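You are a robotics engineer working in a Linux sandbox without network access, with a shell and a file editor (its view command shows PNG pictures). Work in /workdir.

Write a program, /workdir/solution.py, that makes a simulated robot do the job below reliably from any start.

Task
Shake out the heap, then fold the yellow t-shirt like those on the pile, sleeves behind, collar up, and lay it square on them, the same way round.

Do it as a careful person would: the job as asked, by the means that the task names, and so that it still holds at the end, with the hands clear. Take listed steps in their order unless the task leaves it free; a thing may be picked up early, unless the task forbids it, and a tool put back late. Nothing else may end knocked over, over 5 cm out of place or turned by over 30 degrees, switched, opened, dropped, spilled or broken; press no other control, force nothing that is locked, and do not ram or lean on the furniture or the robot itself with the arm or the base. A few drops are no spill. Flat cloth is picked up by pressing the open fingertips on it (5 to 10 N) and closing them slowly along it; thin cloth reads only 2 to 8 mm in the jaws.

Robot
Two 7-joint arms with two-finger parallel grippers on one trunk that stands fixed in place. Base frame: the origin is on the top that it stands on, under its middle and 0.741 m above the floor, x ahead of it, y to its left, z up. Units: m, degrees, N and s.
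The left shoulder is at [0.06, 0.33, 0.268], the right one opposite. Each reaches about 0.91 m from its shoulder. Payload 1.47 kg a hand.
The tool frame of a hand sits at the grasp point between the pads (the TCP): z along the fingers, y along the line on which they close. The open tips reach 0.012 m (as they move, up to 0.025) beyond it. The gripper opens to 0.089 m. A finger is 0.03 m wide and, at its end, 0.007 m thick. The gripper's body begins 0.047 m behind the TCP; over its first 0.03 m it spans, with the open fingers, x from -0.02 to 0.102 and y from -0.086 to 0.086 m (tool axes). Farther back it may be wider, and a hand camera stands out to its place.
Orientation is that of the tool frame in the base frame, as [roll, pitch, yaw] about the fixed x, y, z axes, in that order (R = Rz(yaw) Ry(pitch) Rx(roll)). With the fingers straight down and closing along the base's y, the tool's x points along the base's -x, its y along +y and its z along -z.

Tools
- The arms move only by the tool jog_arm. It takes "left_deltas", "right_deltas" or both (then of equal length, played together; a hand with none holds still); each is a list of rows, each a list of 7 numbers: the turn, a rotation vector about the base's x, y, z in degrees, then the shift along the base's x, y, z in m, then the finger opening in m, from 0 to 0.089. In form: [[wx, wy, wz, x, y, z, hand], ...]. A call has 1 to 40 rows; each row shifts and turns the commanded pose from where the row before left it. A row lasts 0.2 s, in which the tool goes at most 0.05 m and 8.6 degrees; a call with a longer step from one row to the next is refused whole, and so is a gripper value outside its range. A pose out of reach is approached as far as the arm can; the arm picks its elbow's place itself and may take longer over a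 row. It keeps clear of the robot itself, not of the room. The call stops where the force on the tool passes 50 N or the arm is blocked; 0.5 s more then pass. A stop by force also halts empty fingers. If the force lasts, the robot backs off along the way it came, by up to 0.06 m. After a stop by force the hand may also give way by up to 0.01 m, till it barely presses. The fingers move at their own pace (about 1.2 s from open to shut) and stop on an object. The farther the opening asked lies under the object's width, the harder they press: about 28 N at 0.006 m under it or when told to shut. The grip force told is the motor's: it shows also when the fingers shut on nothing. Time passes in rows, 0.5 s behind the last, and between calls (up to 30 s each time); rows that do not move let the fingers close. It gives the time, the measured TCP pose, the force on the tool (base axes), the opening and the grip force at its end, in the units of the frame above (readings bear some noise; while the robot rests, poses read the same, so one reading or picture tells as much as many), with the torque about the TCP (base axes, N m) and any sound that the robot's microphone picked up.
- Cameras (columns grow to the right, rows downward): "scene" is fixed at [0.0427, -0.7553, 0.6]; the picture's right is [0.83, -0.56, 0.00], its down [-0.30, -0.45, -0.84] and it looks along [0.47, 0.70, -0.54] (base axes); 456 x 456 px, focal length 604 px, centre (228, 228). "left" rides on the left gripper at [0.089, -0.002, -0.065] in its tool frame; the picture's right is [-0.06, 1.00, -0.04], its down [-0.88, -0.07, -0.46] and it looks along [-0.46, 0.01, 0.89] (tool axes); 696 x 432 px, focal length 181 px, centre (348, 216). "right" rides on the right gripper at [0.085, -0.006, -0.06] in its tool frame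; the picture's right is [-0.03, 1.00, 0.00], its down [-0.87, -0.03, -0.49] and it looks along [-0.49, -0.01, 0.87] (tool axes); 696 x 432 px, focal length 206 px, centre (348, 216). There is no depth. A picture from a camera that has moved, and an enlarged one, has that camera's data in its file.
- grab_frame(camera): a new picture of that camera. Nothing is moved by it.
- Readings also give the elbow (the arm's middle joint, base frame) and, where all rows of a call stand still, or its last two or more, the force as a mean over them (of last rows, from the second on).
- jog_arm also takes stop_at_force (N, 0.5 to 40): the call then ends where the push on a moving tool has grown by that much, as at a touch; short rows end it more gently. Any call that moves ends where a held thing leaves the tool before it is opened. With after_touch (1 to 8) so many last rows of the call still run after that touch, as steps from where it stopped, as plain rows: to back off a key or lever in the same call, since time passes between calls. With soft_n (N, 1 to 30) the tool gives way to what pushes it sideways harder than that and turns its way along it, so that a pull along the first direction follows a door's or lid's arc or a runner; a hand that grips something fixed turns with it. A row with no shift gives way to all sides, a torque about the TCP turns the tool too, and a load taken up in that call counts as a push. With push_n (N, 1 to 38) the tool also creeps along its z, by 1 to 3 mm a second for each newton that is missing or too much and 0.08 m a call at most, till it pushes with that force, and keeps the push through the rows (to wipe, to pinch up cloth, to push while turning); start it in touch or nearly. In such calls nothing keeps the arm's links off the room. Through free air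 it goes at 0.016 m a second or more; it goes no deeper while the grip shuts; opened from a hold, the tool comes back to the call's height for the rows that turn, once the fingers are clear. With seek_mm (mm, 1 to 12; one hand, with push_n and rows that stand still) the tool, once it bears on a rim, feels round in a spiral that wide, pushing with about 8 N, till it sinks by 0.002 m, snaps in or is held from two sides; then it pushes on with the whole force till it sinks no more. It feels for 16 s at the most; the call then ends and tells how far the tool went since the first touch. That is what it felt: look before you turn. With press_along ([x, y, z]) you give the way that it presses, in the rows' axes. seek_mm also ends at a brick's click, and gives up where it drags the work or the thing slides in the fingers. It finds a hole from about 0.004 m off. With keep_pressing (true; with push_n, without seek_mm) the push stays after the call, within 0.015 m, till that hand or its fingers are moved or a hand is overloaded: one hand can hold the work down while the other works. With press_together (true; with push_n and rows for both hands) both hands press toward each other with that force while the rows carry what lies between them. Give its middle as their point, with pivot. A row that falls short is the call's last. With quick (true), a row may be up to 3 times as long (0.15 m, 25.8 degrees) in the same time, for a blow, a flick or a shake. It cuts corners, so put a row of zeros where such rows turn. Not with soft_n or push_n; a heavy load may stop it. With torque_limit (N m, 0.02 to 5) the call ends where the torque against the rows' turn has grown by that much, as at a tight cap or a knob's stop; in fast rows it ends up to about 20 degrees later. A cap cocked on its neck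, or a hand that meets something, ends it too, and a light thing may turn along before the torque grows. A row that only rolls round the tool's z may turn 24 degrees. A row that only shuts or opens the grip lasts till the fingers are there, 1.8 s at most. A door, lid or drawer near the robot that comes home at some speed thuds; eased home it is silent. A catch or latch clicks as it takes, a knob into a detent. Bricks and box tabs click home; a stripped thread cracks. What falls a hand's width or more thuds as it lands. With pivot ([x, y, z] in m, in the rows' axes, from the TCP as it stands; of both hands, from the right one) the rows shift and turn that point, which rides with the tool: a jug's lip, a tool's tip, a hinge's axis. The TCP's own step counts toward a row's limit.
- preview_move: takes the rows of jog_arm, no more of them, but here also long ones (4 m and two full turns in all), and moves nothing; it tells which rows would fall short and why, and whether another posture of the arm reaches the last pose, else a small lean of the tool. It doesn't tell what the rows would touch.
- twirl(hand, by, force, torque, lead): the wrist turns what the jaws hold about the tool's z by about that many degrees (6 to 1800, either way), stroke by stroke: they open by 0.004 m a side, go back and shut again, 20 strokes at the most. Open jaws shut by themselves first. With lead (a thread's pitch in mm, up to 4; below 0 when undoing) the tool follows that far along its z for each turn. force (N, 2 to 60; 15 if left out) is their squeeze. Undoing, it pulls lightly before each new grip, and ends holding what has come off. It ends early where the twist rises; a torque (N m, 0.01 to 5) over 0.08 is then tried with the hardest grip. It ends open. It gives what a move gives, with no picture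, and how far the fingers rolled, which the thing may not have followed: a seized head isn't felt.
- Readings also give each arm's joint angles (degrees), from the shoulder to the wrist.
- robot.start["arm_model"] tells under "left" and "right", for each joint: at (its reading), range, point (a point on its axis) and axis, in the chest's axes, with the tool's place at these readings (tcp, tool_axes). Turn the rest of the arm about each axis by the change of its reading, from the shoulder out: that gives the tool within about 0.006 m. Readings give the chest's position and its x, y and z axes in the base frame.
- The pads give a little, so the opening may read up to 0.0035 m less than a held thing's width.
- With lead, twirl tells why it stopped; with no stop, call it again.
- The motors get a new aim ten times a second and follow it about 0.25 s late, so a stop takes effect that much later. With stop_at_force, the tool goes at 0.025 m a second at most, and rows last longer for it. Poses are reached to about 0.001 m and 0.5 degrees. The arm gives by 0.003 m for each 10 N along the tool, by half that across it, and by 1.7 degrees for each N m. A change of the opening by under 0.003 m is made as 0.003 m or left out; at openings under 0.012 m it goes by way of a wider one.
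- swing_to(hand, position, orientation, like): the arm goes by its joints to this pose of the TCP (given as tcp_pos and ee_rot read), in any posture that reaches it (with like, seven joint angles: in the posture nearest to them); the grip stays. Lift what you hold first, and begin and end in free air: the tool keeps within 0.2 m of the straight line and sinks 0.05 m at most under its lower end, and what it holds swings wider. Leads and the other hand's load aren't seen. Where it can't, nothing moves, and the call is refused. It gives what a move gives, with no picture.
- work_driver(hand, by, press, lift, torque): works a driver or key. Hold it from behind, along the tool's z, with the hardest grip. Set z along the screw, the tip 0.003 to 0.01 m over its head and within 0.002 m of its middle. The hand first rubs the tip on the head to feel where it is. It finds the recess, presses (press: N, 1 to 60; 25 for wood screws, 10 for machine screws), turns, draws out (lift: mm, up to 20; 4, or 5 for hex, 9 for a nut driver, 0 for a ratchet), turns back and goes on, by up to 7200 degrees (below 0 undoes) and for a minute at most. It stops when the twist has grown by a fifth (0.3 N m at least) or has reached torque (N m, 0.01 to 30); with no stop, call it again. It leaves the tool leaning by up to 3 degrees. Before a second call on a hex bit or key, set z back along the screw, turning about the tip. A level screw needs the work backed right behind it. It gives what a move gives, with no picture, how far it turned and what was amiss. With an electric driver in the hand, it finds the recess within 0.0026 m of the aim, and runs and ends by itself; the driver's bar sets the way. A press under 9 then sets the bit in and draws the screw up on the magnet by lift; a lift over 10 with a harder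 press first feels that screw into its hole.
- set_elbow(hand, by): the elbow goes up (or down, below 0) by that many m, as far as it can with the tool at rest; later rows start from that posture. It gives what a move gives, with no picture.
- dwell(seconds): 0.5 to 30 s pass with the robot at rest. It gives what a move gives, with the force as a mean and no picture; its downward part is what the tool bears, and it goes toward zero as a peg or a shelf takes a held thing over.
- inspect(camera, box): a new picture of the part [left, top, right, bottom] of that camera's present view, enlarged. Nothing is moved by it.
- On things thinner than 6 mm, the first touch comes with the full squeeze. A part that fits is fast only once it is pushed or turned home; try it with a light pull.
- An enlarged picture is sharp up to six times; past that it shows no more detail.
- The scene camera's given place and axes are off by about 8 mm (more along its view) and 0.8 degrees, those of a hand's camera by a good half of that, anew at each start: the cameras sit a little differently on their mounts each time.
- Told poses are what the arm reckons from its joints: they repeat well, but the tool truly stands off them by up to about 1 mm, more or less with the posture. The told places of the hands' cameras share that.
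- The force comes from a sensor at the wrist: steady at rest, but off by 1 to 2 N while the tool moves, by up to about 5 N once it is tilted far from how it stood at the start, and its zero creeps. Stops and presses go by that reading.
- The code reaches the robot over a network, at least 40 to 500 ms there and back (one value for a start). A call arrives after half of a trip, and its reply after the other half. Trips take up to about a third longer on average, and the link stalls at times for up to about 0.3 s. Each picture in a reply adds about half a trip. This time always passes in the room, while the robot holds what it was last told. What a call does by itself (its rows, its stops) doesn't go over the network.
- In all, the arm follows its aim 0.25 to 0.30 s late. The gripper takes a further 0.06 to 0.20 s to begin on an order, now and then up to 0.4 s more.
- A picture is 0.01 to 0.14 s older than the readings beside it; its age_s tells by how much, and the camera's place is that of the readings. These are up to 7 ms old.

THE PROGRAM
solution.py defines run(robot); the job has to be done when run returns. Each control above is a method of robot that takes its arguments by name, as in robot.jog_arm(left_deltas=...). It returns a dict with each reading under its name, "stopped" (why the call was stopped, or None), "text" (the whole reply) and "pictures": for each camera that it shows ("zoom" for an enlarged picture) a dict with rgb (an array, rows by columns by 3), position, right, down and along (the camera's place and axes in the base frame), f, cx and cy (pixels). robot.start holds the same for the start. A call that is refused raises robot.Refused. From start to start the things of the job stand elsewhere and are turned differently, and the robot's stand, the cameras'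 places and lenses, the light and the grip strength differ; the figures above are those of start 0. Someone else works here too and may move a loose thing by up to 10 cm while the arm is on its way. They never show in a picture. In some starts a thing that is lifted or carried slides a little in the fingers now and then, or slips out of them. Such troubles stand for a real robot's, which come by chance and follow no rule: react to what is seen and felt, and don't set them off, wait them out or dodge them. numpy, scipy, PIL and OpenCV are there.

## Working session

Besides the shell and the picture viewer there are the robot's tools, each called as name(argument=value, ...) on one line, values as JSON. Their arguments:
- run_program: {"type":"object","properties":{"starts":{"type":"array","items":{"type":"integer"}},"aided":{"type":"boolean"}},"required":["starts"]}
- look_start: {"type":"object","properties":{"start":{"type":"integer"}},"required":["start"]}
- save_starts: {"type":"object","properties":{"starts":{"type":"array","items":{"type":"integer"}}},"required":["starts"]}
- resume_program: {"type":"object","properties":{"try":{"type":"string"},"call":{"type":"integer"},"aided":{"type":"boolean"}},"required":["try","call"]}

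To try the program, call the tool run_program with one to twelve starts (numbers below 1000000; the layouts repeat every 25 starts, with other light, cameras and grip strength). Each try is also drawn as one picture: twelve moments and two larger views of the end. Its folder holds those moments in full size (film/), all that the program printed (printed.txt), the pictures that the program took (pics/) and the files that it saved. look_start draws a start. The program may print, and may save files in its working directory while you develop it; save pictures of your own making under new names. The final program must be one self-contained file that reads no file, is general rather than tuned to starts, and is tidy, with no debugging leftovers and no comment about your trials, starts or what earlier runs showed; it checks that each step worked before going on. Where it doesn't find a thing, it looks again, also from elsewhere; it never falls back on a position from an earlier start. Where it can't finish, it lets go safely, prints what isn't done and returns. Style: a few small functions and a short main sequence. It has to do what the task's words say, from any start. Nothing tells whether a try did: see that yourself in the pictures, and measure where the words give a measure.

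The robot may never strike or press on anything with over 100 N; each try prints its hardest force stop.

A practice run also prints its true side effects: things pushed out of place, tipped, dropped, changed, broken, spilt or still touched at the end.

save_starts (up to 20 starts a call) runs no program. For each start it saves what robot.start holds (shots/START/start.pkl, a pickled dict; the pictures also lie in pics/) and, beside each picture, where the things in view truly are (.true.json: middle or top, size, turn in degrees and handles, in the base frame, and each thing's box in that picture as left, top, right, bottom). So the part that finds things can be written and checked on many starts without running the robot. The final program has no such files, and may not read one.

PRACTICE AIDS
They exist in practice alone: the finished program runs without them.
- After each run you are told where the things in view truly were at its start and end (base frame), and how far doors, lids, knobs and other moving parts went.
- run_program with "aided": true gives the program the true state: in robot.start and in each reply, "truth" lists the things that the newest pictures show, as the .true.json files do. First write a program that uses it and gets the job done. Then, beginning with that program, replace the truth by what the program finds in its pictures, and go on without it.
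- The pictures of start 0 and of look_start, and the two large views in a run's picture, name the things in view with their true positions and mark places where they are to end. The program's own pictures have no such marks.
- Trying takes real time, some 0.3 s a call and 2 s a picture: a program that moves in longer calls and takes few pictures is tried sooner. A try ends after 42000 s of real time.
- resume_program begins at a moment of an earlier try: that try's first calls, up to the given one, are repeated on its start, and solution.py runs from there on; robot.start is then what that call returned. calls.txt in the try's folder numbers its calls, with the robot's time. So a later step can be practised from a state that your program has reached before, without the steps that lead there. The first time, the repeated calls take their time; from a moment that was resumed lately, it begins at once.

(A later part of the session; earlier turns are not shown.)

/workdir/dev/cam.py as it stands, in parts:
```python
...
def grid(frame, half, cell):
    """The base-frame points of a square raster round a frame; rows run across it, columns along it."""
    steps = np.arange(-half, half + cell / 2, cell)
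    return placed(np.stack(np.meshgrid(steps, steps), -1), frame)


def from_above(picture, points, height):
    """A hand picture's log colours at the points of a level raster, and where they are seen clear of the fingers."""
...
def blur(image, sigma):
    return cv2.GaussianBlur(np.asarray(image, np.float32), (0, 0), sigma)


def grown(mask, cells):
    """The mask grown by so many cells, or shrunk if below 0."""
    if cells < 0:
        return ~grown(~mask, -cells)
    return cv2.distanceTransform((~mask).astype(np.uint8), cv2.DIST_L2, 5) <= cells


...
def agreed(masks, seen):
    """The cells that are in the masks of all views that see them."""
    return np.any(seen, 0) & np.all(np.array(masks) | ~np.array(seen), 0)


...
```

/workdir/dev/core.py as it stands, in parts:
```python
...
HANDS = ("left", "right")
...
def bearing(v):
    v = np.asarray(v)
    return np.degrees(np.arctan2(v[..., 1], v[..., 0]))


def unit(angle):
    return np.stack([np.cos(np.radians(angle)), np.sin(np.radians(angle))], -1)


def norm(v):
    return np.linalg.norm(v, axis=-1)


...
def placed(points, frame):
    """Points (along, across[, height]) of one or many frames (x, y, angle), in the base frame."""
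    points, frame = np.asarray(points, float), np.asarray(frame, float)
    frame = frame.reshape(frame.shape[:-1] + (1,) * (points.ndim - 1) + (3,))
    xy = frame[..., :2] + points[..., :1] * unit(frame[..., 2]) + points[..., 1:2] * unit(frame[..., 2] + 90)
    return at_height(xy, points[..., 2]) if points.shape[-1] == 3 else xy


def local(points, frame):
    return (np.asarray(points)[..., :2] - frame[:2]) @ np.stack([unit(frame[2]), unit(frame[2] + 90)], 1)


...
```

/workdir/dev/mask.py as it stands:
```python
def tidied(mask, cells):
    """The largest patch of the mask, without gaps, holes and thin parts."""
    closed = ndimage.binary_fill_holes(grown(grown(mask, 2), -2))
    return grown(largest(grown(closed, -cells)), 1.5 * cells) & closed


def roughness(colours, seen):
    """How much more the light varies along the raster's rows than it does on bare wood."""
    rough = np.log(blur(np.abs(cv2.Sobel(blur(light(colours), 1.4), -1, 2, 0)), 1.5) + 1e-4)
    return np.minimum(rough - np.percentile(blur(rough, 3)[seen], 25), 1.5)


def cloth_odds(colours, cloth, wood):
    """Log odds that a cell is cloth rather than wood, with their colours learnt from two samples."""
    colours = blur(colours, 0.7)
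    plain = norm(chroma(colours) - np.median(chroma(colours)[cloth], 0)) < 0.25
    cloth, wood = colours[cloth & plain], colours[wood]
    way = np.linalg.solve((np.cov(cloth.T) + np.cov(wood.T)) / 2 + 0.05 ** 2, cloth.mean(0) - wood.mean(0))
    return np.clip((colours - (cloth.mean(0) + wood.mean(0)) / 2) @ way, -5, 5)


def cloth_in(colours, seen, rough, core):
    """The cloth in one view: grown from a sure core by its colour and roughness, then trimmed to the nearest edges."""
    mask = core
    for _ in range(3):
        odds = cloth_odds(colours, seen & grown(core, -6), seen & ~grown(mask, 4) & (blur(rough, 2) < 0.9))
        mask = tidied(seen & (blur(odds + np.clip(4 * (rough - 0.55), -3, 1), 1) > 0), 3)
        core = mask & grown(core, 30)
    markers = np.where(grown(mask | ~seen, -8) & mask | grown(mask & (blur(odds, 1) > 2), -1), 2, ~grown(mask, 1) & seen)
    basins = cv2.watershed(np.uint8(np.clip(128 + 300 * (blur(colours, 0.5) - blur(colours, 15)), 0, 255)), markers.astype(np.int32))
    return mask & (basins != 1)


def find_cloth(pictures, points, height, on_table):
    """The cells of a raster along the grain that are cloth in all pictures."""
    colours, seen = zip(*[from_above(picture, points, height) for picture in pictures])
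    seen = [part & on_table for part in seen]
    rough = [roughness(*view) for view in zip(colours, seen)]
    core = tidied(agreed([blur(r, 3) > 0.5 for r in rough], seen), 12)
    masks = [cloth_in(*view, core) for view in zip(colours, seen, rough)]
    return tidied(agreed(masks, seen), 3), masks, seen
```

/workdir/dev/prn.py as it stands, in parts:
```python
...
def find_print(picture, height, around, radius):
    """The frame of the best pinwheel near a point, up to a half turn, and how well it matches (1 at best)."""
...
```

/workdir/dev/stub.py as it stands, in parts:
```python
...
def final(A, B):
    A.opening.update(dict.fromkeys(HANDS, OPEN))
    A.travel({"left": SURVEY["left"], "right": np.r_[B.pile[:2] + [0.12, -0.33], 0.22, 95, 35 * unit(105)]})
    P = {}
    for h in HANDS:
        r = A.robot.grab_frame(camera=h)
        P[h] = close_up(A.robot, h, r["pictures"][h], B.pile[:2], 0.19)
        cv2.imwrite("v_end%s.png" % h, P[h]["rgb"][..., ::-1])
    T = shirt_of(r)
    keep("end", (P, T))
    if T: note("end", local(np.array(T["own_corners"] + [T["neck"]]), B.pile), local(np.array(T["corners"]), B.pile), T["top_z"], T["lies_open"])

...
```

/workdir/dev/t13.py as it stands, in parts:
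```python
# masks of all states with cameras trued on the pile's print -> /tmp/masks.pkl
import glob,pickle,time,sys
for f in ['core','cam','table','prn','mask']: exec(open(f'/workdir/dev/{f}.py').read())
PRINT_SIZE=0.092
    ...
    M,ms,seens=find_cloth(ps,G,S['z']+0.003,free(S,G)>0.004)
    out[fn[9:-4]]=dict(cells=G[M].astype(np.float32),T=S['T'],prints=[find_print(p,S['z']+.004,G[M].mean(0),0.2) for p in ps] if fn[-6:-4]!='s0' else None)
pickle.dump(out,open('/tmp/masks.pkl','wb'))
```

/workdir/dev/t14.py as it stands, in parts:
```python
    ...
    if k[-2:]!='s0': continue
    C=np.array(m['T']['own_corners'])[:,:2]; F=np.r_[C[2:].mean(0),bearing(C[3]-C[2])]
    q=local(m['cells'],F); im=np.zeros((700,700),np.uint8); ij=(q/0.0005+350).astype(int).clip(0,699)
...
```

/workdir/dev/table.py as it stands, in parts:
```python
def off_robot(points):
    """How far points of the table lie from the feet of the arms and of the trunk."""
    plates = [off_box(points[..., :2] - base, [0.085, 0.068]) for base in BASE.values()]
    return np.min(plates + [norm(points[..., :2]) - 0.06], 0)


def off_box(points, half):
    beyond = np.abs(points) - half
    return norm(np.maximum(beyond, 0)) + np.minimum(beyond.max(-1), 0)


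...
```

View /tmp/a.png

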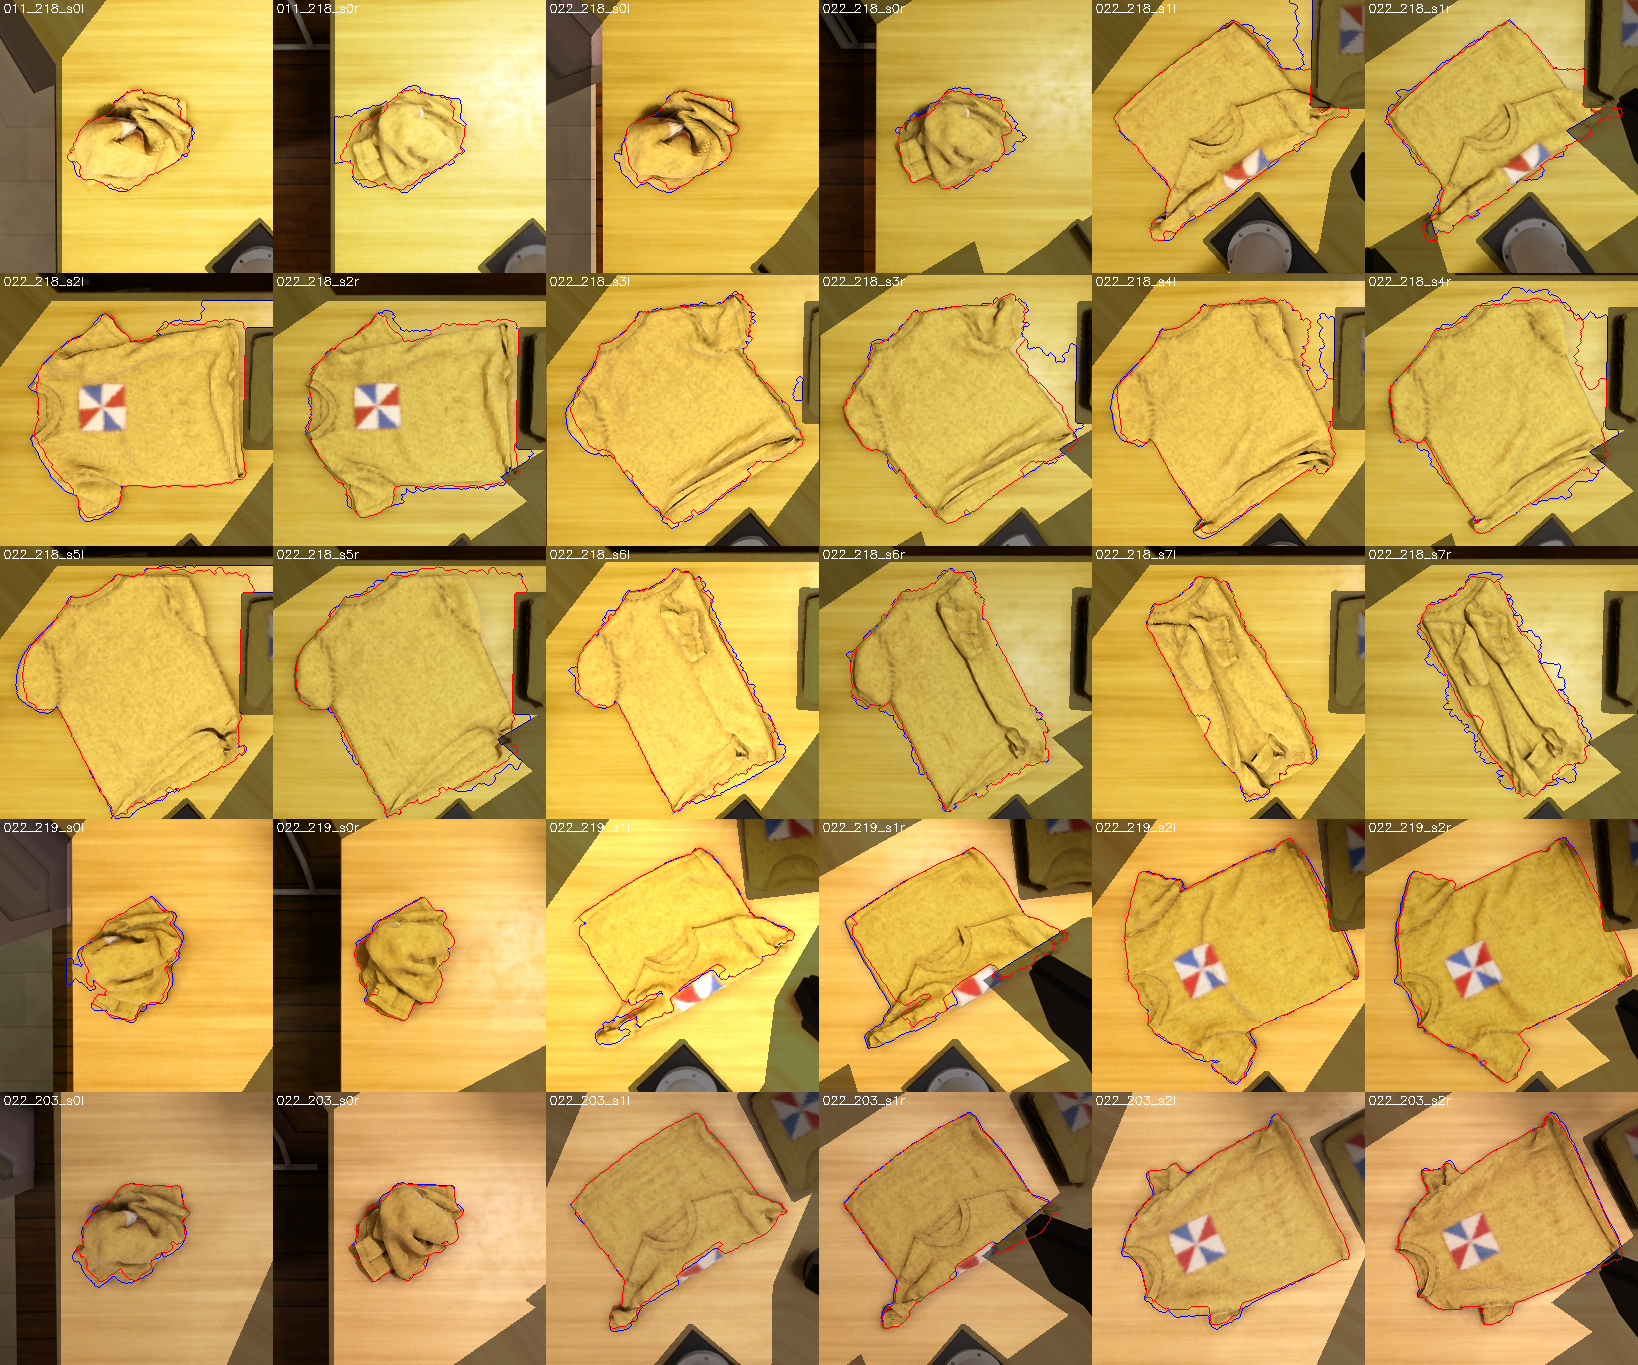

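```bash
cd /workdir && cat > dev/shape.py <<'E'


# ---------------------------------------------------------------- the shirt's shape

CELL = 0.002


def edge(cells, frame, start, direction, width=0.05):
    """Where the cloth ends, going from a point of a frame in a direction; in that frame's coordinates."""
    lane = local(local(cells, frame), np.r_[start, direction])
    inside = (lane[:, 0] > 0) * np.maximum(1 - np.abs(2 * lane[:, 1] / width), 0)
    return start + unit(direction) * inside.sum() * CELL ** 2 * 2 / width


def farthest_apart(cells):
    rim = cells[spatial.ConvexHull(cells).vertices]
    return rim[list(np.unravel_index(norm(rim[:, None] - rim).argmax(), (len(rim),) * 2))]


def find_hem(cells, angles):
    """The frame at the middle of the edge that is most like a hem, and the area by which the shape there is off."""
    def fit(angle):
        along, across = local(cells[::3], np.r_[0, 0, angle]).T
        start = np.sort(along)[int(0.03 * WIDTH / 3 / CELL ** 2)] - 0.03
        across = across[along < start + 0.2]
        middle = np.median(across)
        inside = (np.abs(across - middle) < WIDTH / 2) & (along[along < start + 0.2] > start)
        return 0.2 * WIDTH + 3 * CELL ** 2 * (len(inside) - 2 * inside.sum()), np.r_[placed([start, middle], [0, 0, angle]), angle]

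    return min(map(fit, angles), key=lambda found: found[0])[::-1]


def hem_corner(cells, hem, side):
    across = edge(cells, hem, [0.045, 0], 90 * side)[1]
    return placed([edge(cells, hem, [0.1, across - 0.04 * side], 180)[0], across], hem)
E
cat > dev/t15.py <<'E'
import pickle,sys
for f in ['core','cam','shape']: exec(open(f'/workdir/dev/{f}.py').read())
WIDTH=0.32
np.set_printoptions(suppress=True,precision=0,linewidth=200)
M=pickle.load(open('/tmp/masks.pkl','rb'))
E=[];H=[]
for k,m in M.items():
    c=m['cells'].astype(float); T=m['T']; C=np.array(T['own_corners'])[:,:2]
    if k[-2:]=='s0':
        F=np.r_[C[2:].mean(0),bearing(C[3]-C[2])]; q=local(farthest_apart(c),F); q=q[np.argsort(q[:,0])]; H.append((k,1000*q.ravel())); continue
    F,off=find_hem(c,np.arange(0,360,2))
    K=np.array([hem_corner(c,F,s) for s in (1,-1)]); t=local(C[:2],F); t=t[np.argsort(-t[:,1])]
    d=1000*((t-local(K,F))*[[1,-1],[1,1]]).ravel()
    up=k[:3]=='027' or k[4:7] in('244','225','228')
    if (up and k[-1] in '123') or k[-1]=='1': E.append((k,d))
    if len(sys.argv)>1 and k[-1] in sys.argv[1] and (up or len(sys.argv)>2):
        p=max(m['prints'],key=lambda p:p[1])
        print(k,T['lies_open'],'off %.0f'%(1e4*off),d,'w',1000*np.array([edge(c,F,[a,0],s)[1] for a in (.05,.2) for s in (90,-90)]),'L',1000*np.array([edge(c,F,[.2,a],0,.02)[0] for a in (.075,-.075)]),'pr %.2f'%p[1],1000*local(p[0],F),'neck',1000*local(T['neck'],F))
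for X in (H,E):
    A=np.array([d for k,d in X]); md=np.median(A,0); print('median',md,'mad',np.round(np.mean(np.minimum(abs(A-md),15),0),1).tolist(),[(k,(d-md).round().astype(int).tolist()) for k,d in X if abs(d-md).max()>10])
E
python3 dev/t15.py 1234
```

```text
023_225_s1 0.66 off 18 [ 0. 12.  4.  8.] w [ 156. -162.  163. -158.] L [296. 286.] pr 0.73 [263.  -1.] neck [183.  10.]
023_225_s2 0.91 off 13 [ 4. 11.  1.  9.] w [ 162. -160.  161. -159.] L [420. 426.] pr 0.91 [285.   4.] neck [420.  -7.]
023_225_s3 0.93 off 15 [13. -4. 13. 11.] w [ 156. -159.  162. -159.] L [419. 423.] pr 0.91 [284.   5.] neck [428.  -4.]
023_225_s4 0.75 off 94 [350. -15. 417. 144.] w [ 166. -161.  145. -123.] L [403. 393.] pr 0.90 [136. -42.] neck [ -3. -75.]
023_228_s1 0.65 off 18 [-1.  6.  1. -1.] w [ 156. -156.  157. -166.] L [293. 291.] pr 0.74 [277.  -3.] neck [159.  -9.]
023_228_s2 0.92 off 14 [ 4.  5.  3. 11.] w [ 160. -160.  160. -161.] L [420. 426.] pr 0.96 [284.   2.] neck [424.  -5.]
023_228_s3 0.93 off 17 [15. -3. 11.  5.] w [ 157. -158.  158. -156.] L [421. 428.] pr 0.95 [286.   7.] neck [431.  -5.]
023_228_s4 0.71 off 117 [334. -55. 388. 206.] w [ 150. -157.  150. -106.] L [404. 273.] pr 0.91 [136. -41.] neck [ -2. -82.]
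023_244_s1 0.67 off 13 [0. 5. 3. 1.] w [ 157. -159.  163. -161.] L [298. 290.] pr 0.77 [274.   5.] neck [176.  -1.]
023_244_s2 0.94 off 10 [ 3.  1.  4. 10.] w [ 157. -160.  162. -157.] L [415. 420.] pr 0.93 [279.   5.] neck [423.   1.]
023_244_s3 0.95 off 12 [10.  5.  4.  7.] w [ 158. -158.  157. -159.] L [417. 425.] pr 0.93 [281.   4.] neck [428.  -3.]
023_244_s4 0.73 off 106 [338. -53. 381. 216.] w [ 149. -161.  157. -113.] L [405. 291.] pr 0.90 [141. -42.] neck [  8. -90.]
027_300_s1 0.64 off 26 [-1.  9.  5. -9.] w [ 154. -157.  156. -166.] L [283. 278.] pr 0.71 [276.  -3.] neck [163. -17.]
027_300_s2 0.91 off 22 [12. -5.  4.  6.] w [ 158. -156.  157. -159.] L [404. 417.] pr 0.93 [276.  -1.] neck [421. -21.]
027_300_s3 0.9 off 20 [ 18. -12.  10.  20.] w [ 154. -160.  156. -157.] L [404. 412.] pr 0.93 [272.   6.] neck [417.   3.]
027_300_s4 0.71 off 132 [365.  -6. 414. 121.] w [ 146. -147.  134. -112.] L [395. 362.] pr 0.92 [135. -43.] neck [ -8. -71.]
027_328_s1 0.62 off 13 [-2. 10. -1.  5.] w [ 160. -161.  149. -167.] L [285. 270.] pr 0.71 [258.  -3.] neck [151. -13.]
027_328_s2 0.93 off 13 [12. -2.  5. 13.] w [ 163. -161.  157. -163.] L [423. 438.] pr 0.96 [286.  -5.] neck [425. -14.]
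027_328_s3 0.93 off 12 [20.  1. 17. 10.] w [ 161. -163.  160. -158.] L [423. 429.] pr 0.96 [287.   7.] neck [434.  -2.]
027_328_s4 0.69 off 135 [348. -20. 411. 167.] w [ 154. -148.  132. -112.] L [403. 335.] pr 0.95 [144. -56.] neck [  1. -91.]
027_366_s1 0.64 off 11 [-2.  7.  2.  2.] w [ 159. -159.  159. -167.] L [286. 280.] pr 0.71 [271.   2.] neck [157.  -7.]
027_366_s2 0.92 off 12 [ 1. -0. -0.  9.] w [ 161. -161.  161. -161.] L [414. 422.] pr 0.95 [278.   0.] neck [420.  -6.]
027_366_s3 0.92 off 12 [ 9. -2. 10.  9.] w [ 157. -162.  162. -159.] L [417. 425.] pr 0.95 [283.   5.] neck [426.  -1.]
027_366_s4 0.67 off 152 [313. -90. 382. 233.] w [ 133. -161.  166.  -98.] L [409. 246.] pr 0.93 [145. -47.] neck [  21. -113.]
027_394_s1 0.65 off 23 [3. 5. 1. 1.] w [ 157. -156.  159. -161.] L [295. 291.] pr 0.73 [281.   4.] neck [167.   2.]
027_394_s2 0.93 off 17 [4. 8. 1. 6.] w [ 164. -162.  161. -162.] L [413. 423.] pr 0.94 [281.   3.] neck [423.  -9.]
027_394_s3 0.93 off 14 [11. -2.  8. 12.] w [ 156. -161.  159. -158.] L [415. 424.] pr 0.94 [284.   4.] neck [426.  -3.]
027_394_s4 0.69 off 118 [348. -10. 400. 155.] w [ 162. -153.  136. -111.] L [394. 316.] pr 0.92 [137. -49.] neck [ -1. -79.]
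027_402_s1 0.67 off 15 [3. 5. 5. 5.] w [ 158. -158.  159. -159.] L [292. 296.] pr 0.77 [283.   3.] neck [175.  -7.]
027_402_s2 0.92 off 27 [3. 1. 5. 9.] w [ 159. -162.  157. -163.] L [413. 425.] pr 0.96 [281.  -0.] neck [420.  -4.]
027_402_s3 0.94 off 13 [ 9. -1.  4. 10.] w [ 161. -156.  160. -160.] L [420. 430.] pr 0.96 [285.   3.] neck [426.  -9.]
027_402_s4 0.68 off 150 [362. -28. 414. 137.] w [ 138. -136.  128. -112.] L [397. 372.] pr 0.94 [133. -46.] neck [ -0. -77.]
027_431_s1 0.65 off 26 [4. 6. 4. 0.] w [ 158. -157.  155. -159.] L [289. 291.] pr 0.77 [279.   6.] neck [169.  -4.]
027_431_s2 0.92 off 19 [-3.  0.  2.  7.] w [ 158. -161.  163. -157.] L [415. 421.] pr 0.95 [278.   7.] neck [422.   2.]
027_431_s3 0.94 off 10 [13. -2.  5.  9.] w [ 162. -160.  158. -160.] L [420. 430.] pr 0.94 [285.   6.] neck [429.  -9.]
027_431_s4 0.67 off 148 [372. -21. 418. 151.] w [ 141. -137.  131. -107.] L [399. 345.] pr 0.94 [139. -48.] neck [ -4. -71.]
median [-122.    1.  126.    1.] mad [3.3, 4.3, 1.4, 2.2] [('011_215_s0', [3, -12, 3, 0]), ('011_218_s0', [0, -80, -12, 51]), ('012_202_s0', [0, -24, 0, 0]), ('012_220_s0', [12, 2, 1, 1]), ('023_250_s0', [-6, -69, -2, 1]), ('027_300_s0', [17, -71, 0, -2]), ('027_431_s0', [-3, -50, 0, 0])]
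median [4. 1. 4. 8.] mad [4.9, 4.9, 3.4, 4.3] [('022_203_s1', [5, -1, 7, -11]), ('022_204_s1', [14, -9, 7, 6]), ('022_218_s1', [1, 16, 17, 9]), ('023_225_s1', [-4, 11, 0, 1]), ('023_228_s3', [11, -4, 6, -3]), ('023_269_s1', [-3, 13, 0, -2]), ('027_300_s1', [-5, 8, 0, -17]), ('027_300_s3', [14, -14, 5, 13]), ('027_328_s3', [16, -1, 13, 2])]
```

```bash
cd /workdir && python3 - <<'E'
s=open('dev/shape.py').read()
a=s.index("def farthest_apart"); b=s.index("def find_hem")
s=s[:a]+'''def far_corners(cells):
    """Two places to take the cloth by: just inside pointed corners that lie far apart."""
    rim = cells[spatial.ConvexHull(cells).vertices]
    distances = norm(rim[:, None] - cells)
    blunt = 0.25 * (distances < 0.04).sum(1) * CELL ** 2 / (np.pi * 0.04 ** 2)
    merit = norm(rim[:, None] - rim) - blunt - blunt[:, None]
    return np.array([cells[distances[k] < 0.038].mean(0) for k in np.unravel_index(merit.argmax(), merit.shape)])


'''+s[b:]
open('dev/shape.py','w').write(s)
E
sed -i 's/farthest_apart/far_corners/' dev/t15.py
cat > /tmp/var.sh <<'E'
cd /workdir; cp dev/mask.py /tmp/mask0.py
sed -i "s/prints=\[find_print.*else None/prints=None/" dev/t13.py
for v in "s/zzz/zzz/" "s/0.05 \*\* 2/0.02 ** 2/" "s/return mask & (basins != 1)/return mask/" "s/0.05 \*\* 2/0.0/; s/return mask & (basins != 1)/return mask/"; do
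sed "$v" /tmp/mask0.py > dev/mask.py; echo "== $v"; python3 dev/t13.py; python3 dev/t15.py; done; cp /tmp/mask0.py dev/mask.py
E
cat >> dev/t15.py <<'E'
W=[]
for k,m in M.items():
    if k[-1] in '12':
        c=m['cells'].astype(float); F,off=find_hem(c,np.arange(0,360,2))
        W.append((k,round(1e4*off),round(1000*(edge(c,F,[.12,0],90,.15)[1]-edge(c,F,[.12,0],-90,.15)[1]))))
print('off',np.mean([w[1] for w in W]),'w',np.median([w[2] for w in W]),[w for w in W if w[1]>30])
E
bash /tmp/var.sh
```

```text
== s/zzz/zzz/
median [-103.   -6.  104.    1.] mad [4.1, 3.6, 2.2, 2.6] [('011_218_s0', [-3, -45, -20, 41]), ('011_219_s0', [15, -48, 1, 0]), ('012_207_s0', [-22, -30, -18, 37]), ('012_220_s0', [12, 9, 1, 1]), ('022_218_s0', [6, -36, -15, 36]), ('022_219_s0', [10, -51, 0, 1]), ('023_250_s0', [-14, 0, -2, -2])]
median [4. 1. 4. 8.] mad [4.9, 4.8, 3.1, 4.2] [('022_203_s1', [5, -1, 7, -10]), ('022_204_s1', [15, -11, 7, 6]), ('023_225_s1', [-4, 11, 0, 0]), ('023_228_s3', [11, -4, 6, -3]), ('023_269_s1', [-2, 13, 0, -2]), ('027_300_s1', [-5, 8, 1, -17]), ('027_300_s3', [14, -14, 5, 13]), ('027_328_s3', [17, -1, 13, 2])]
off 24.11111111111111 w 317.0 [('022_200_s2', 48, 298), ('022_203_s2', 46, 298), ('022_204_s1', 35, 314), ('022_204_s2', 43, 309), ('022_218_s1', 61, 339), ('022_219_s1', 38, 313), ('022_219_s2', 32, 312)]
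== s/0.05 \*\* 2/0.02 ** 2/
median [-103.   -6.  105.    1.] mad [3.9, 3.3, 1.6, 1.9] [('011_218_s0', [-3, -46, -22, 49]), ('011_219_s0', [15, -48, 1, 0]), ('012_220_s0', [12, 9, 1, 2]), ('022_219_s0', [12, -53, 0, 1]), ('023_250_s0', [-14, -1, -2, -2]), ('027_431_s0', [-7, -39, 0, -1])]
median [4. 1. 4. 8.] mad [5.0, 4.7, 2.9, 4.3] [('022_204_s1', [16, -10, 6, 9]), ('023_225_s1', [-4, 11, 0, 1]), ('023_228_s3', [12, -3, 6, -3]), ('023_269_s1', [-2, 13, 0, -2]), ('027_300_s1', [-5, 8, 1, -17]), ('027_300_s3', [14, -14, 6, 13]), ('027_328_s3', [17, -1, 13, 2])]
off 22.583333333333332 w 318.0 [('022_200_s2', 48, 298), ('022_203_s2', 46, 299), ('022_204_s1', 31, 315), ('022_204_s2', 42, 309), ('022_218_s2', 38, 311), ('022_219_s1', 37, 313)]
== s/return mask & (basins != 1)/return mask/
median [-103.   -6.  105.    1.] mad [4.1, 4.1, 1.2, 1.6] [('011_218_s0', [-5, -59, 4, 0]), ('011_219_s0', [13, -52, 1, -1]), ('012_207_s0', [-28, -33, 1, 1]), ('012_220_s0', [23, -42, 1, 2]), ('022_218_s0', [-3, -42, -1, 1]), ('022_219_s0', [11, -51, 0, 1]), ('023_250_s0', [-6, -52, -2, 0])]
median [4. 1. 4. 8.] mad [4.9, 4.8, 3.4, 4.3] [('022_203_s1', [5, -1, 7, -10]), ('022_204_s1', [14, -9, 7, 6]), ('022_218_s1', [1, 19, 18, 8]), ('023_225_s1', [-4, 11, 0, 1]), ('023_269_s1', [-2, 14, 0, -2]), ('027_300_s1', [-5, 8, 0, -17]), ('027_300_s3', [14, -14, 5, 13]), ('027_328_s3', [16, -1, 13, 2])]
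off 24.63888888888889 w 317.5 [('022_200_s2', 48, 298), ('022_203_s2', 44, 298), ('022_204_s1', 33, 314), ('022_204_s2', 45, 309), ('022_218_s1', 88, 359), ('022_219_s1', 36, 313), ('022_219_s2', 32, 312)]
== s/0.05 \*\* 2/0.0/; s/return mask & (basins != 1)/return mask/
median [-103.   -6.  105.    1.] mad [3.5, 3.6, 1.3, 1.9] [('011_218_s0', [-4, -59, -11, 49]), ('011_219_s0', [13, -52, 1, -1]), ('012_220_s0', [23, -42, 1, 1]), ('023_250_s0', [-6, -52, -2, 0]), ('027_431_s0', [-7, -38, 0, -1])]
median [4. 2. 5. 8.] mad [5.1, 4.6, 3.0, 4.4] [('022_204_s1', [15, -7, 6, 8]), ('022_218_s1', [1, 13, -3, 9]), ('023_225_s1', [-4, 11, -1, 1]), ('023_228_s3', [12, -3, 6, -3]), ('023_269_s1', [-3, 13, 0, -2]), ('027_300_s1', [-5, 8, 0, -17]), ('027_300_s3', [14, -14, 6, 12]), ('027_328_s3', [16, -1, 13, 2])]
off 22.61111111111111 w 318.0 [('022_200_s2', 48, 298), ('022_203_s2', 46, 299), ('022_204_s2', 44, 309), ('022_218_s1', 31, 329), ('022_218_s2', 32, 320), ('022_219_s1', 34, 313)]
```

```bash
cd /workdir && python3 - <<'E'
s=open('dev/mask.py').read()
s=s.replace(" + 0.05 ** 2","")
a=s.index("    markers ="); b=s.index("\n\ndef find_cloth")
s=s[:a]+"    return mask\n"+s[b:]
s=s.replace("The cloth in one view: grown from a sure core by its colour and roughness, then trimmed to the nearest edges.","The cloth in one view, grown from a sure core by its colour and roughness.")
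open('dev/mask.py','w').write(s)
E
python3 dev/t10.py 4 0.16 011_219_s0:lrb 012_220_s0:lrb 023_250_s0:lrb 027_431_s0:lrb; python3 -c "
import cv2; a=cv2.imread('/tmp/a.png'); cv2.imwrite('/tmp/a.png',cv2.resize(a,None,fx=2,fy=2,interpolation=cv2.INTER_CUBIC))"
```

```text
(no output)
```

View /tmp/a.png

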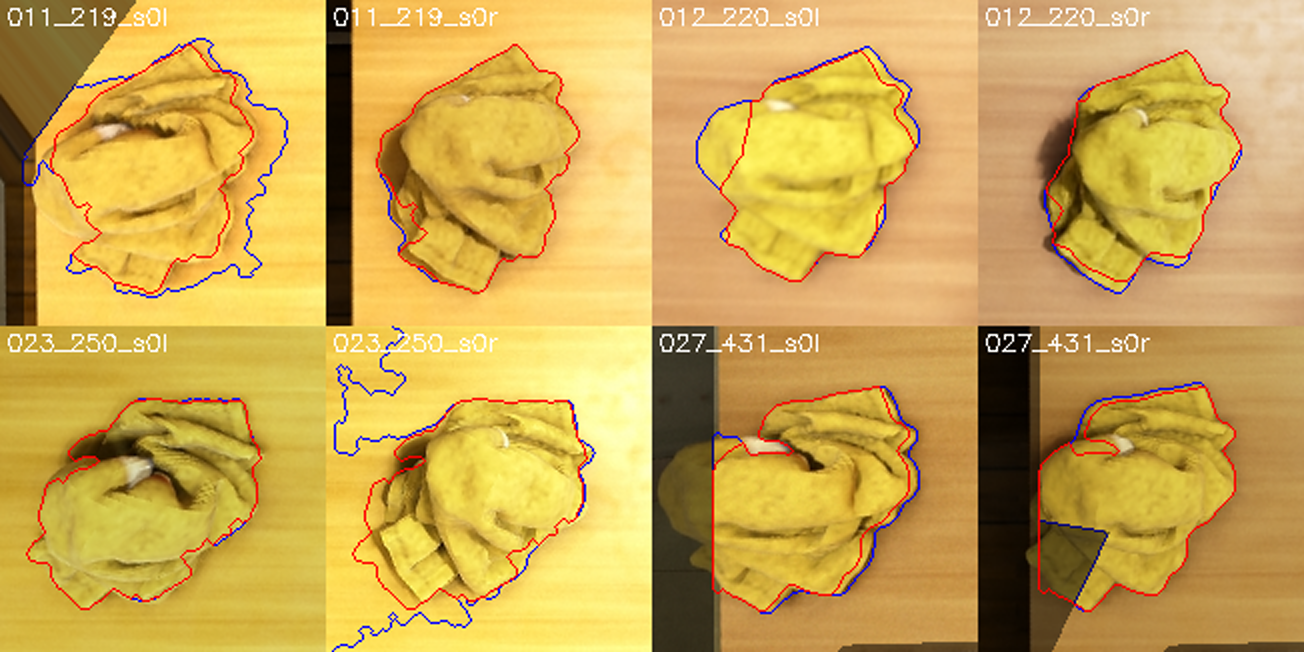

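```bash
cd /workdir && python3 - <<'E'
s=open('dev/mask.py').read()
a=s.index("def cloth_in")
s=s[:a]+'''def find_cloth(pictures, points, height, on_table):
    """The cells that are cloth in all pictures, on a raster along the grain: wood is smooth that way, cloth is not."""
    colours, seen = zip(*[from_above(picture, points, height) for picture in pictures])
    seen = [part & on_table for part in seen]
    rough = [roughness(*view) for view in zip(colours, seen)]
    mask = tidied(agreed([blur(r, 3) > 0.5 for r in rough], seen), 12)
    for _ in range(3):
        odds = [cloth_odds(c, s & grown(mask, -6), s & grown(mask, 40) & ~grown(mask, 3) & (blur(r, 2) < 1.1))
                + np.clip(4 * (r - 0.55), -3, 1) for c, s, r in zip(colours, seen, rough)]
        masks = [tidied(s & (blur(o, 1) > 0), 3) for o, s in zip(odds, seen)]
        mask = tidied(agreed(masks, seen), 3)
    return mask, masks, seen
'''
open('dev/mask.py','w').write(s)
s=open('dev/t13.py').read()
s=s.replace("    out[fn[9:-4]]=","""    for h,m in zip(HANDS,ms):
        x=(m&~grown(M,2)).sum()*.04
        if x>(90 if 's0' in fn else 50) and S['T']['top_z']<(.2 if 's0' in fn else .06): print(fn[9:-4]+h[0],round(x),end='; ')
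    out[fn[9:-4]]=""")
open('dev/t13.py','w').write(s)
E
cat > /tmp/var.sh <<'E'
cd /workdir; cp dev/mask.py /tmp/mask0.py
for v in "$@"; do
sed "$v" /tmp/mask0.py > dev/mask.py; echo "== $v"; python3 dev/t13.py; python3 dev/t15.py | sed 2d; done; cp /tmp/mask0.py dev/mask.py
E
bash /tmp/var.sh "s/zzz/zzz/" "s/mask, 40/mask, 20/" "s/mask, 40/mask, 200/" "s/-5, 5/-6, 3/"
```

```text
== s/zzz/zzz/
022_218_s0r 317; 022_218_s2l 128; 022_218_s2r 84; 022_218_s3r 54; 022_218_s4r 54; 022_218_s5l 121; 022_218_s6l 59; 022_218_s7r 102; 027_300_s3r 51; == s/mask, 40/mask, 20/
022_218_s2l 147; 022_218_s2r 62; 022_218_s4l 81; 022_218_s5l 125; 022_218_s6l 54; 022_218_s7r 106; == s/mask, 40/mask, 200/
011_219_s0l 137; 022_218_s0r 311; 022_218_s1r 82; 022_218_s2l 116; 022_218_s2r 66; 022_218_s3r 63; 022_218_s4r 68; 022_218_s5l 102; 022_218_s5r 64; 022_218_s6l 81; 022_218_s7r 66; 027_300_s3r 51; median [-103.   -6.  105.    1.] mad [3.8, 3.6, 1.3, 1.9] [('011_218_s0', [-3, -60, -10, 51]), ('011_219_s0', [13, -51, 1, -1]), ('012_220_s0', [23, -42, 1, 1]), ('022_219_s0', [13, -52, 0, 1]), ('027_431_s0', [-7, -38, 0, -1])]
off 23.194444444444443 w 318.0 [('022_200_s2', 47, 298), ('022_203_s2', 44, 299), ('022_204_s2', 42, 309), ('022_218_s2', 57, 308), ('022_219_s1', 35, 314)]
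== s/-5, 5/-6, 3/
022_218_s0r 320; 022_218_s2l 129; 022_218_s2r 84; 022_218_s3r 54; 022_218_s4r 54; 022_218_s5l 124; 022_218_s6l 59; 022_218_s7r 103; 027_300_s3r 51; 
numpy/_core/fromnumeric.py:3860: RuntimeWarning: Mean of empty slice.
  return _methods._mean(a, axis=axis, dtype=dtype,
numpy/_core/_methods.py:136: RuntimeWarning: invalid value encountered in divide
  ret = um.true_divide(
numpy/lib/_function_base_impl.py:571: RuntimeWarning: Mean of empty slice.
  avg = a.mean(axis, **keepdims_kw)
<string>:20: RuntimeWarning: Degrees of freedom <= 0 for slice
numpy/lib/_function_base_impl.py:2914: RuntimeWarning: divide by zero encountered in divide
  c *= np.true_divide(1, fact)
numpy/lib/_function_base_impl.py:2914: RuntimeWarning: invalid value encountered in multiply
  c *= np.true_divide(1, fact)
<string>:20: RuntimeWarning: Mean of empty slice.
<string>:21: RuntimeWarning: Mean of empty slice.
Traceback (most recent call last):
  File "/workdir/dev/t15.py", line 11, in <module>
    F,off=find_hem(c,np.arange(0,360,2))
          ~~~~~~~~^^^^^^^^^^^^^^^^^^^^^^
  File "<string>", line 34, in find_hem
  File "<string>", line 28, in fit
IndexError: index 800 is out of bounds for axis 0 with size 0
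numpy/_core/fromnumeric.py:3860: RuntimeWarning: Mean of empty slice.
  return _methods._mean(a, axis=axis, dtype=dtype,
numpy/_core/_methods.py:136: RuntimeWarning: invalid value encountered in divide
  ret = um.true_divide(
numpy/lib/_function_base_impl.py:571: RuntimeWarning: Mean of empty slice.
  avg = a.mean(axis, **keepdims_kw)
<string>:20: RuntimeWarning: Degrees of freedom <= 0 for slice
numpy/lib/_function_base_impl.py:2914: RuntimeWarning: divide by zero encountered in divide
  c *= np.true_divide(1, fact)
numpy/lib/_function_base_impl.py:2914: RuntimeWarning: invalid value encountered in multiply
  c *= np.true_divide(1, fact)
<string>:20: RuntimeWarning: Mean of empty slice.
<string>:21: RuntimeWarning: Mean of empty slice.
Traceback (most recent call last):
  File "/workdir/dev/t15.py", line 11, in <module>
    F,off=find_hem(c,np.arange(0,360,2))
          ~~~~~~~~^^^^^^^^^^^^^^^^^^^^^^
  File "<string>", line 34, in find_hem
  File "<string>", line 28, in fit
IndexError: index 800 is out of bounds for axis 0 with size 0
numpy/_core/fromnumeric.py:3860: RuntimeWarning: Mean of empty slice.
  return _methods._mean(a, axis=axis, dtype=dtype,
numpy/_core/_methods.py:136: RuntimeWarning: invalid value encountered in divide
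  ret = um.true_divide(
numpy/lib/_function_base_impl.py:571: RuntimeWarning: Mean of empty slice.
  avg = a.mean(axis, **keepdims_kw)
<string>:20: RuntimeWarning: Degrees of freedom <= 0 for slice
numpy/lib/_function_base_impl.py:2914: RuntimeWarning: divide by zero encountered in divide
  c *= np.true_divide(1, fact)
numpy/lib/_function_base_impl.py:2914: RuntimeWarning: invalid value encountered in multiply
  c *= np.true_divide(1, fact)
<string>:20: RuntimeWarning: Mean of empty slice.
<string>:21: RuntimeWarning: Mean of empty slice.
Traceback (most recent call last):
  File "/workdir/dev/t15.py", line 11, in <module>
    F,off=find_hem(c,np.arange(0,360,2))
          ~~~~~~~~^^^^^^^^^^^^^^^^^^^^^^
  File "<string>", line 34, in find_hem
  File "<string>", line 28, in fit
IndexError: index 800 is out of bounds for axis 0 with size 0
```

```bash
cd /workdir && cat > dev/t16.py <<'E'
import glob,pickle,time,sys
for f in ['core','cam','table','prn','mask']: exec(open(f'/workdir/dev/{f}.py').read())
TB=pickle.load(open('/tmp/tables.pkl','rb'))
def free(S,P):
    return np.min([-off_box(local(P,S['t'][0]),S['t'][1]), off_robot(P), off_box(local(P, S['pile']),[.115, .095])], 0)
R=[]
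for fn in sorted(glob.glob(f'/tmp/set/02*s[1-5].pkl')):
    S=pickle.load(open(fn,'rb')); P=S['P']; S['t']=TB[fn[9:16]]
    G=grid([*S['T']['centre'][:2],S['t'][0][2]],0.32,0.002)
    c,seen=zip(*[from_above(P[h,'tight'],G,S['z']) for h in HANDS]); seen=[s&(free(S,G)>.004) for s in seen]
    r=[blur(roughness(*v),3) for v in zip(c,seen)]
    m=tidied(agreed([x>.5 for x in r],seen),12)
    im=np.vstack([np.dstack([np.uint8(np.clip(x*170,0,255)*s)]*2+[np.uint8(np.clip(x*170+60*m,0,255)*s)]) for x,s in zip(r,seen)])
    R.append((m.sum()*4e-6/S['T']['lies_open'],fn[9:-4],im))
R.sort(key=lambda r:r[0]); print([(round(r[0],3),r[1]) for r in R[:8]],R[len(R)//2][0])
cv2.imwrite('/tmp/a.png',np.hstack([r[2] for r in R[:5]]))
E
python3 dev/t16.py
```

```text
[(np.float64(0.04), '023_228_s1'), (np.float64(0.066), '023_228_s3'), (np.float64(0.084), '023_228_s5'), (np.float64(0.102), '023_228_s4'), (np.float64(0.164), '022_204_s2'), (np.float64(0.165), '027_366_s3'), (np.float64(0.166), '027_431_s2'), (np.float64(0.167), '027_402_s2')] 0.18171182795698923
```

View /tmp/a.png

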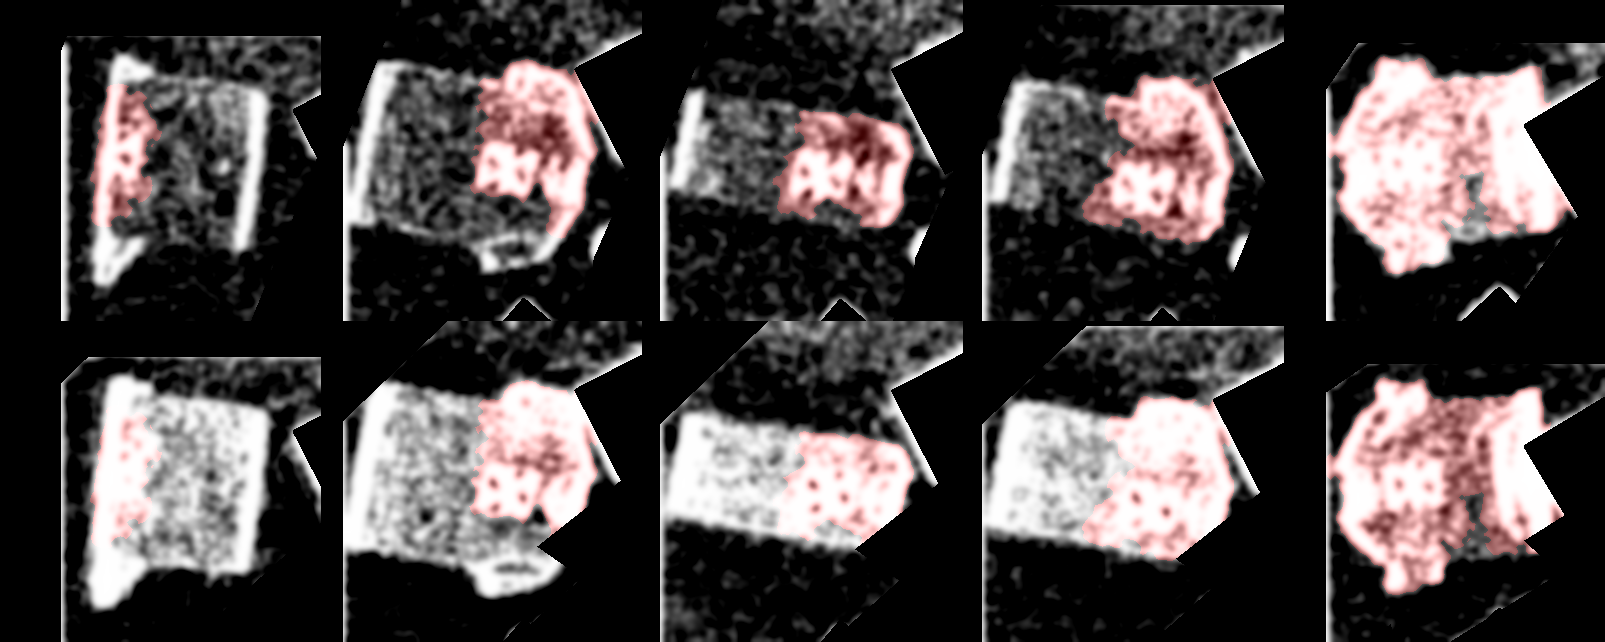

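```bash
cd /workdir && python3 - <<'E'
s=open('dev/mask.py').read()
a=s.index("    rough = [roughness")
s=s[:a]+'''    rough = sum(s * roughness(c, s) for c, s in zip(colours, seen)) / np.maximum(np.sum(seen, 0), 1)
    mask = tidied(blur(rough, 3) > 0.6, 12)
    bare = blur(rough, 3) < 0.3
    for _ in range(3):
        odds = [cloth_odds(c, s & grown(mask, -6), s & bare & ~grown(mask, 3)) for c, s in zip(colours, seen)]
        masks = [tidied(s & (blur(o + np.clip(4 * (rough - 0.55), -3, 1), 1) > 0), 3) for o, s in zip(odds, seen)]
        mask = tidied(agreed(masks, seen), 3)
        bare = grown(mask, 30) & (blur(rough, 2) < 1.1)
    return mask, masks, seen
'''
open('dev/mask.py','w').write(s)
E
bash /tmp/var.sh "s/zzz/zzz/" "s/< 1.1/< 0.7/" "s/4 \* (rough - 0.55), -3, 1/5 * (rough - 0.7), -3, 1/" 2>&1 | cut -c1-600
```

```text
== s/zzz/zzz/
022_218_s0r 339; 022_218_s2l 110; 022_218_s3r 63; 022_218_s4l 76; 022_218_s5l 124; 022_218_s6r 58; 022_218_s7r 117; Traceback (most recent call last):
  File "/workdir/dev/t15.py", line 11, in <module>
    F,off=find_hem(c,np.arange(0,360,2))
          ~~~~~~~~^^^^^^^^^^^^^^^^^^^^^^
  File "<string>", line 34, in find_hem
  File "<string>", line 28, in fit
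IndexError: index 800 is out of bounds for axis 0 with size 762
== s/< 1.1/< 0.7/
011_219_s0l 116; 022_218_s2l 107; 022_218_s2r 85; 022_218_s3r 67; 022_218_s4l 74; 022_218_s5l 123; 022_218_s6r 58; 022_218_s7r 114; Traceback (most recent call last):
  File "/workdir/dev/t15.py", line 11, in <module>
    F,off=find_hem(c,np.arange(0,360,2))
          ~~~~~~~~^^^^^^^^^^^^^^^^^^^^^^
  File "<string>", line 34, in find_hem
  File "<string>", line 28, in fit
IndexError: index 800 is out of bounds for axis 0 with size 778
== s/4 \* (rough - 0.55), -3, 1/5 * (rough - 0.7), -3, 1/
022_218_s0r 317; 022_218_s2r 79; 022_218_s3r 53; 022_218_s4l 51; 022_218_s5l 117; 022_218_s7r 94; Traceback (most recent call last):
  File "/workdir/dev/t15.py", line 11, in <module>
    F,off=find_hem(c,np.arange(0,360,2))
          ~~~~~~~~^^^^^^^^^^^^^^^^^^^^^^
  File "<string>", line 34, in find_hem
  File "<string>", line 28, in fit
IndexError: index 800 is out of bounds for axis 0 with size 751
```

```bash
cd /workdir && python3 - <<'E'
import pickle
M=pickle.load(open('/tmp/masks.pkl','rb'))
A=sorted((round(len(m['cells'])*4e-6/m['T']['lies_open'],3),k,m['T']['lies_open'],m['T']['top_z']) for k,m in M.items() if 's0' not in k); print(A[:4],A[-3:])
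open('/tmp/names','w').write(' '.join(a[1]+':lrb' for a in A[:3]+A[-3:]))
E
python3 dev/t10.py 6 0.27 $(cat /tmp/names)
```

```text
[(0.026, '022_218_s8', 0.34, 0.074), (0.082, '022_219_s6', 0.25, 0.096), (0.115, '023_269_s7', 0.21, 0.072), (0.131, '022_218_s5', 0.92, 0.036)] [(0.155, '027_328_s2', 0.93, 0.026), (0.156, '022_218_s6', 0.72, 0.025), (0.158, '022_218_s7', 0.48, 0.025)]
```

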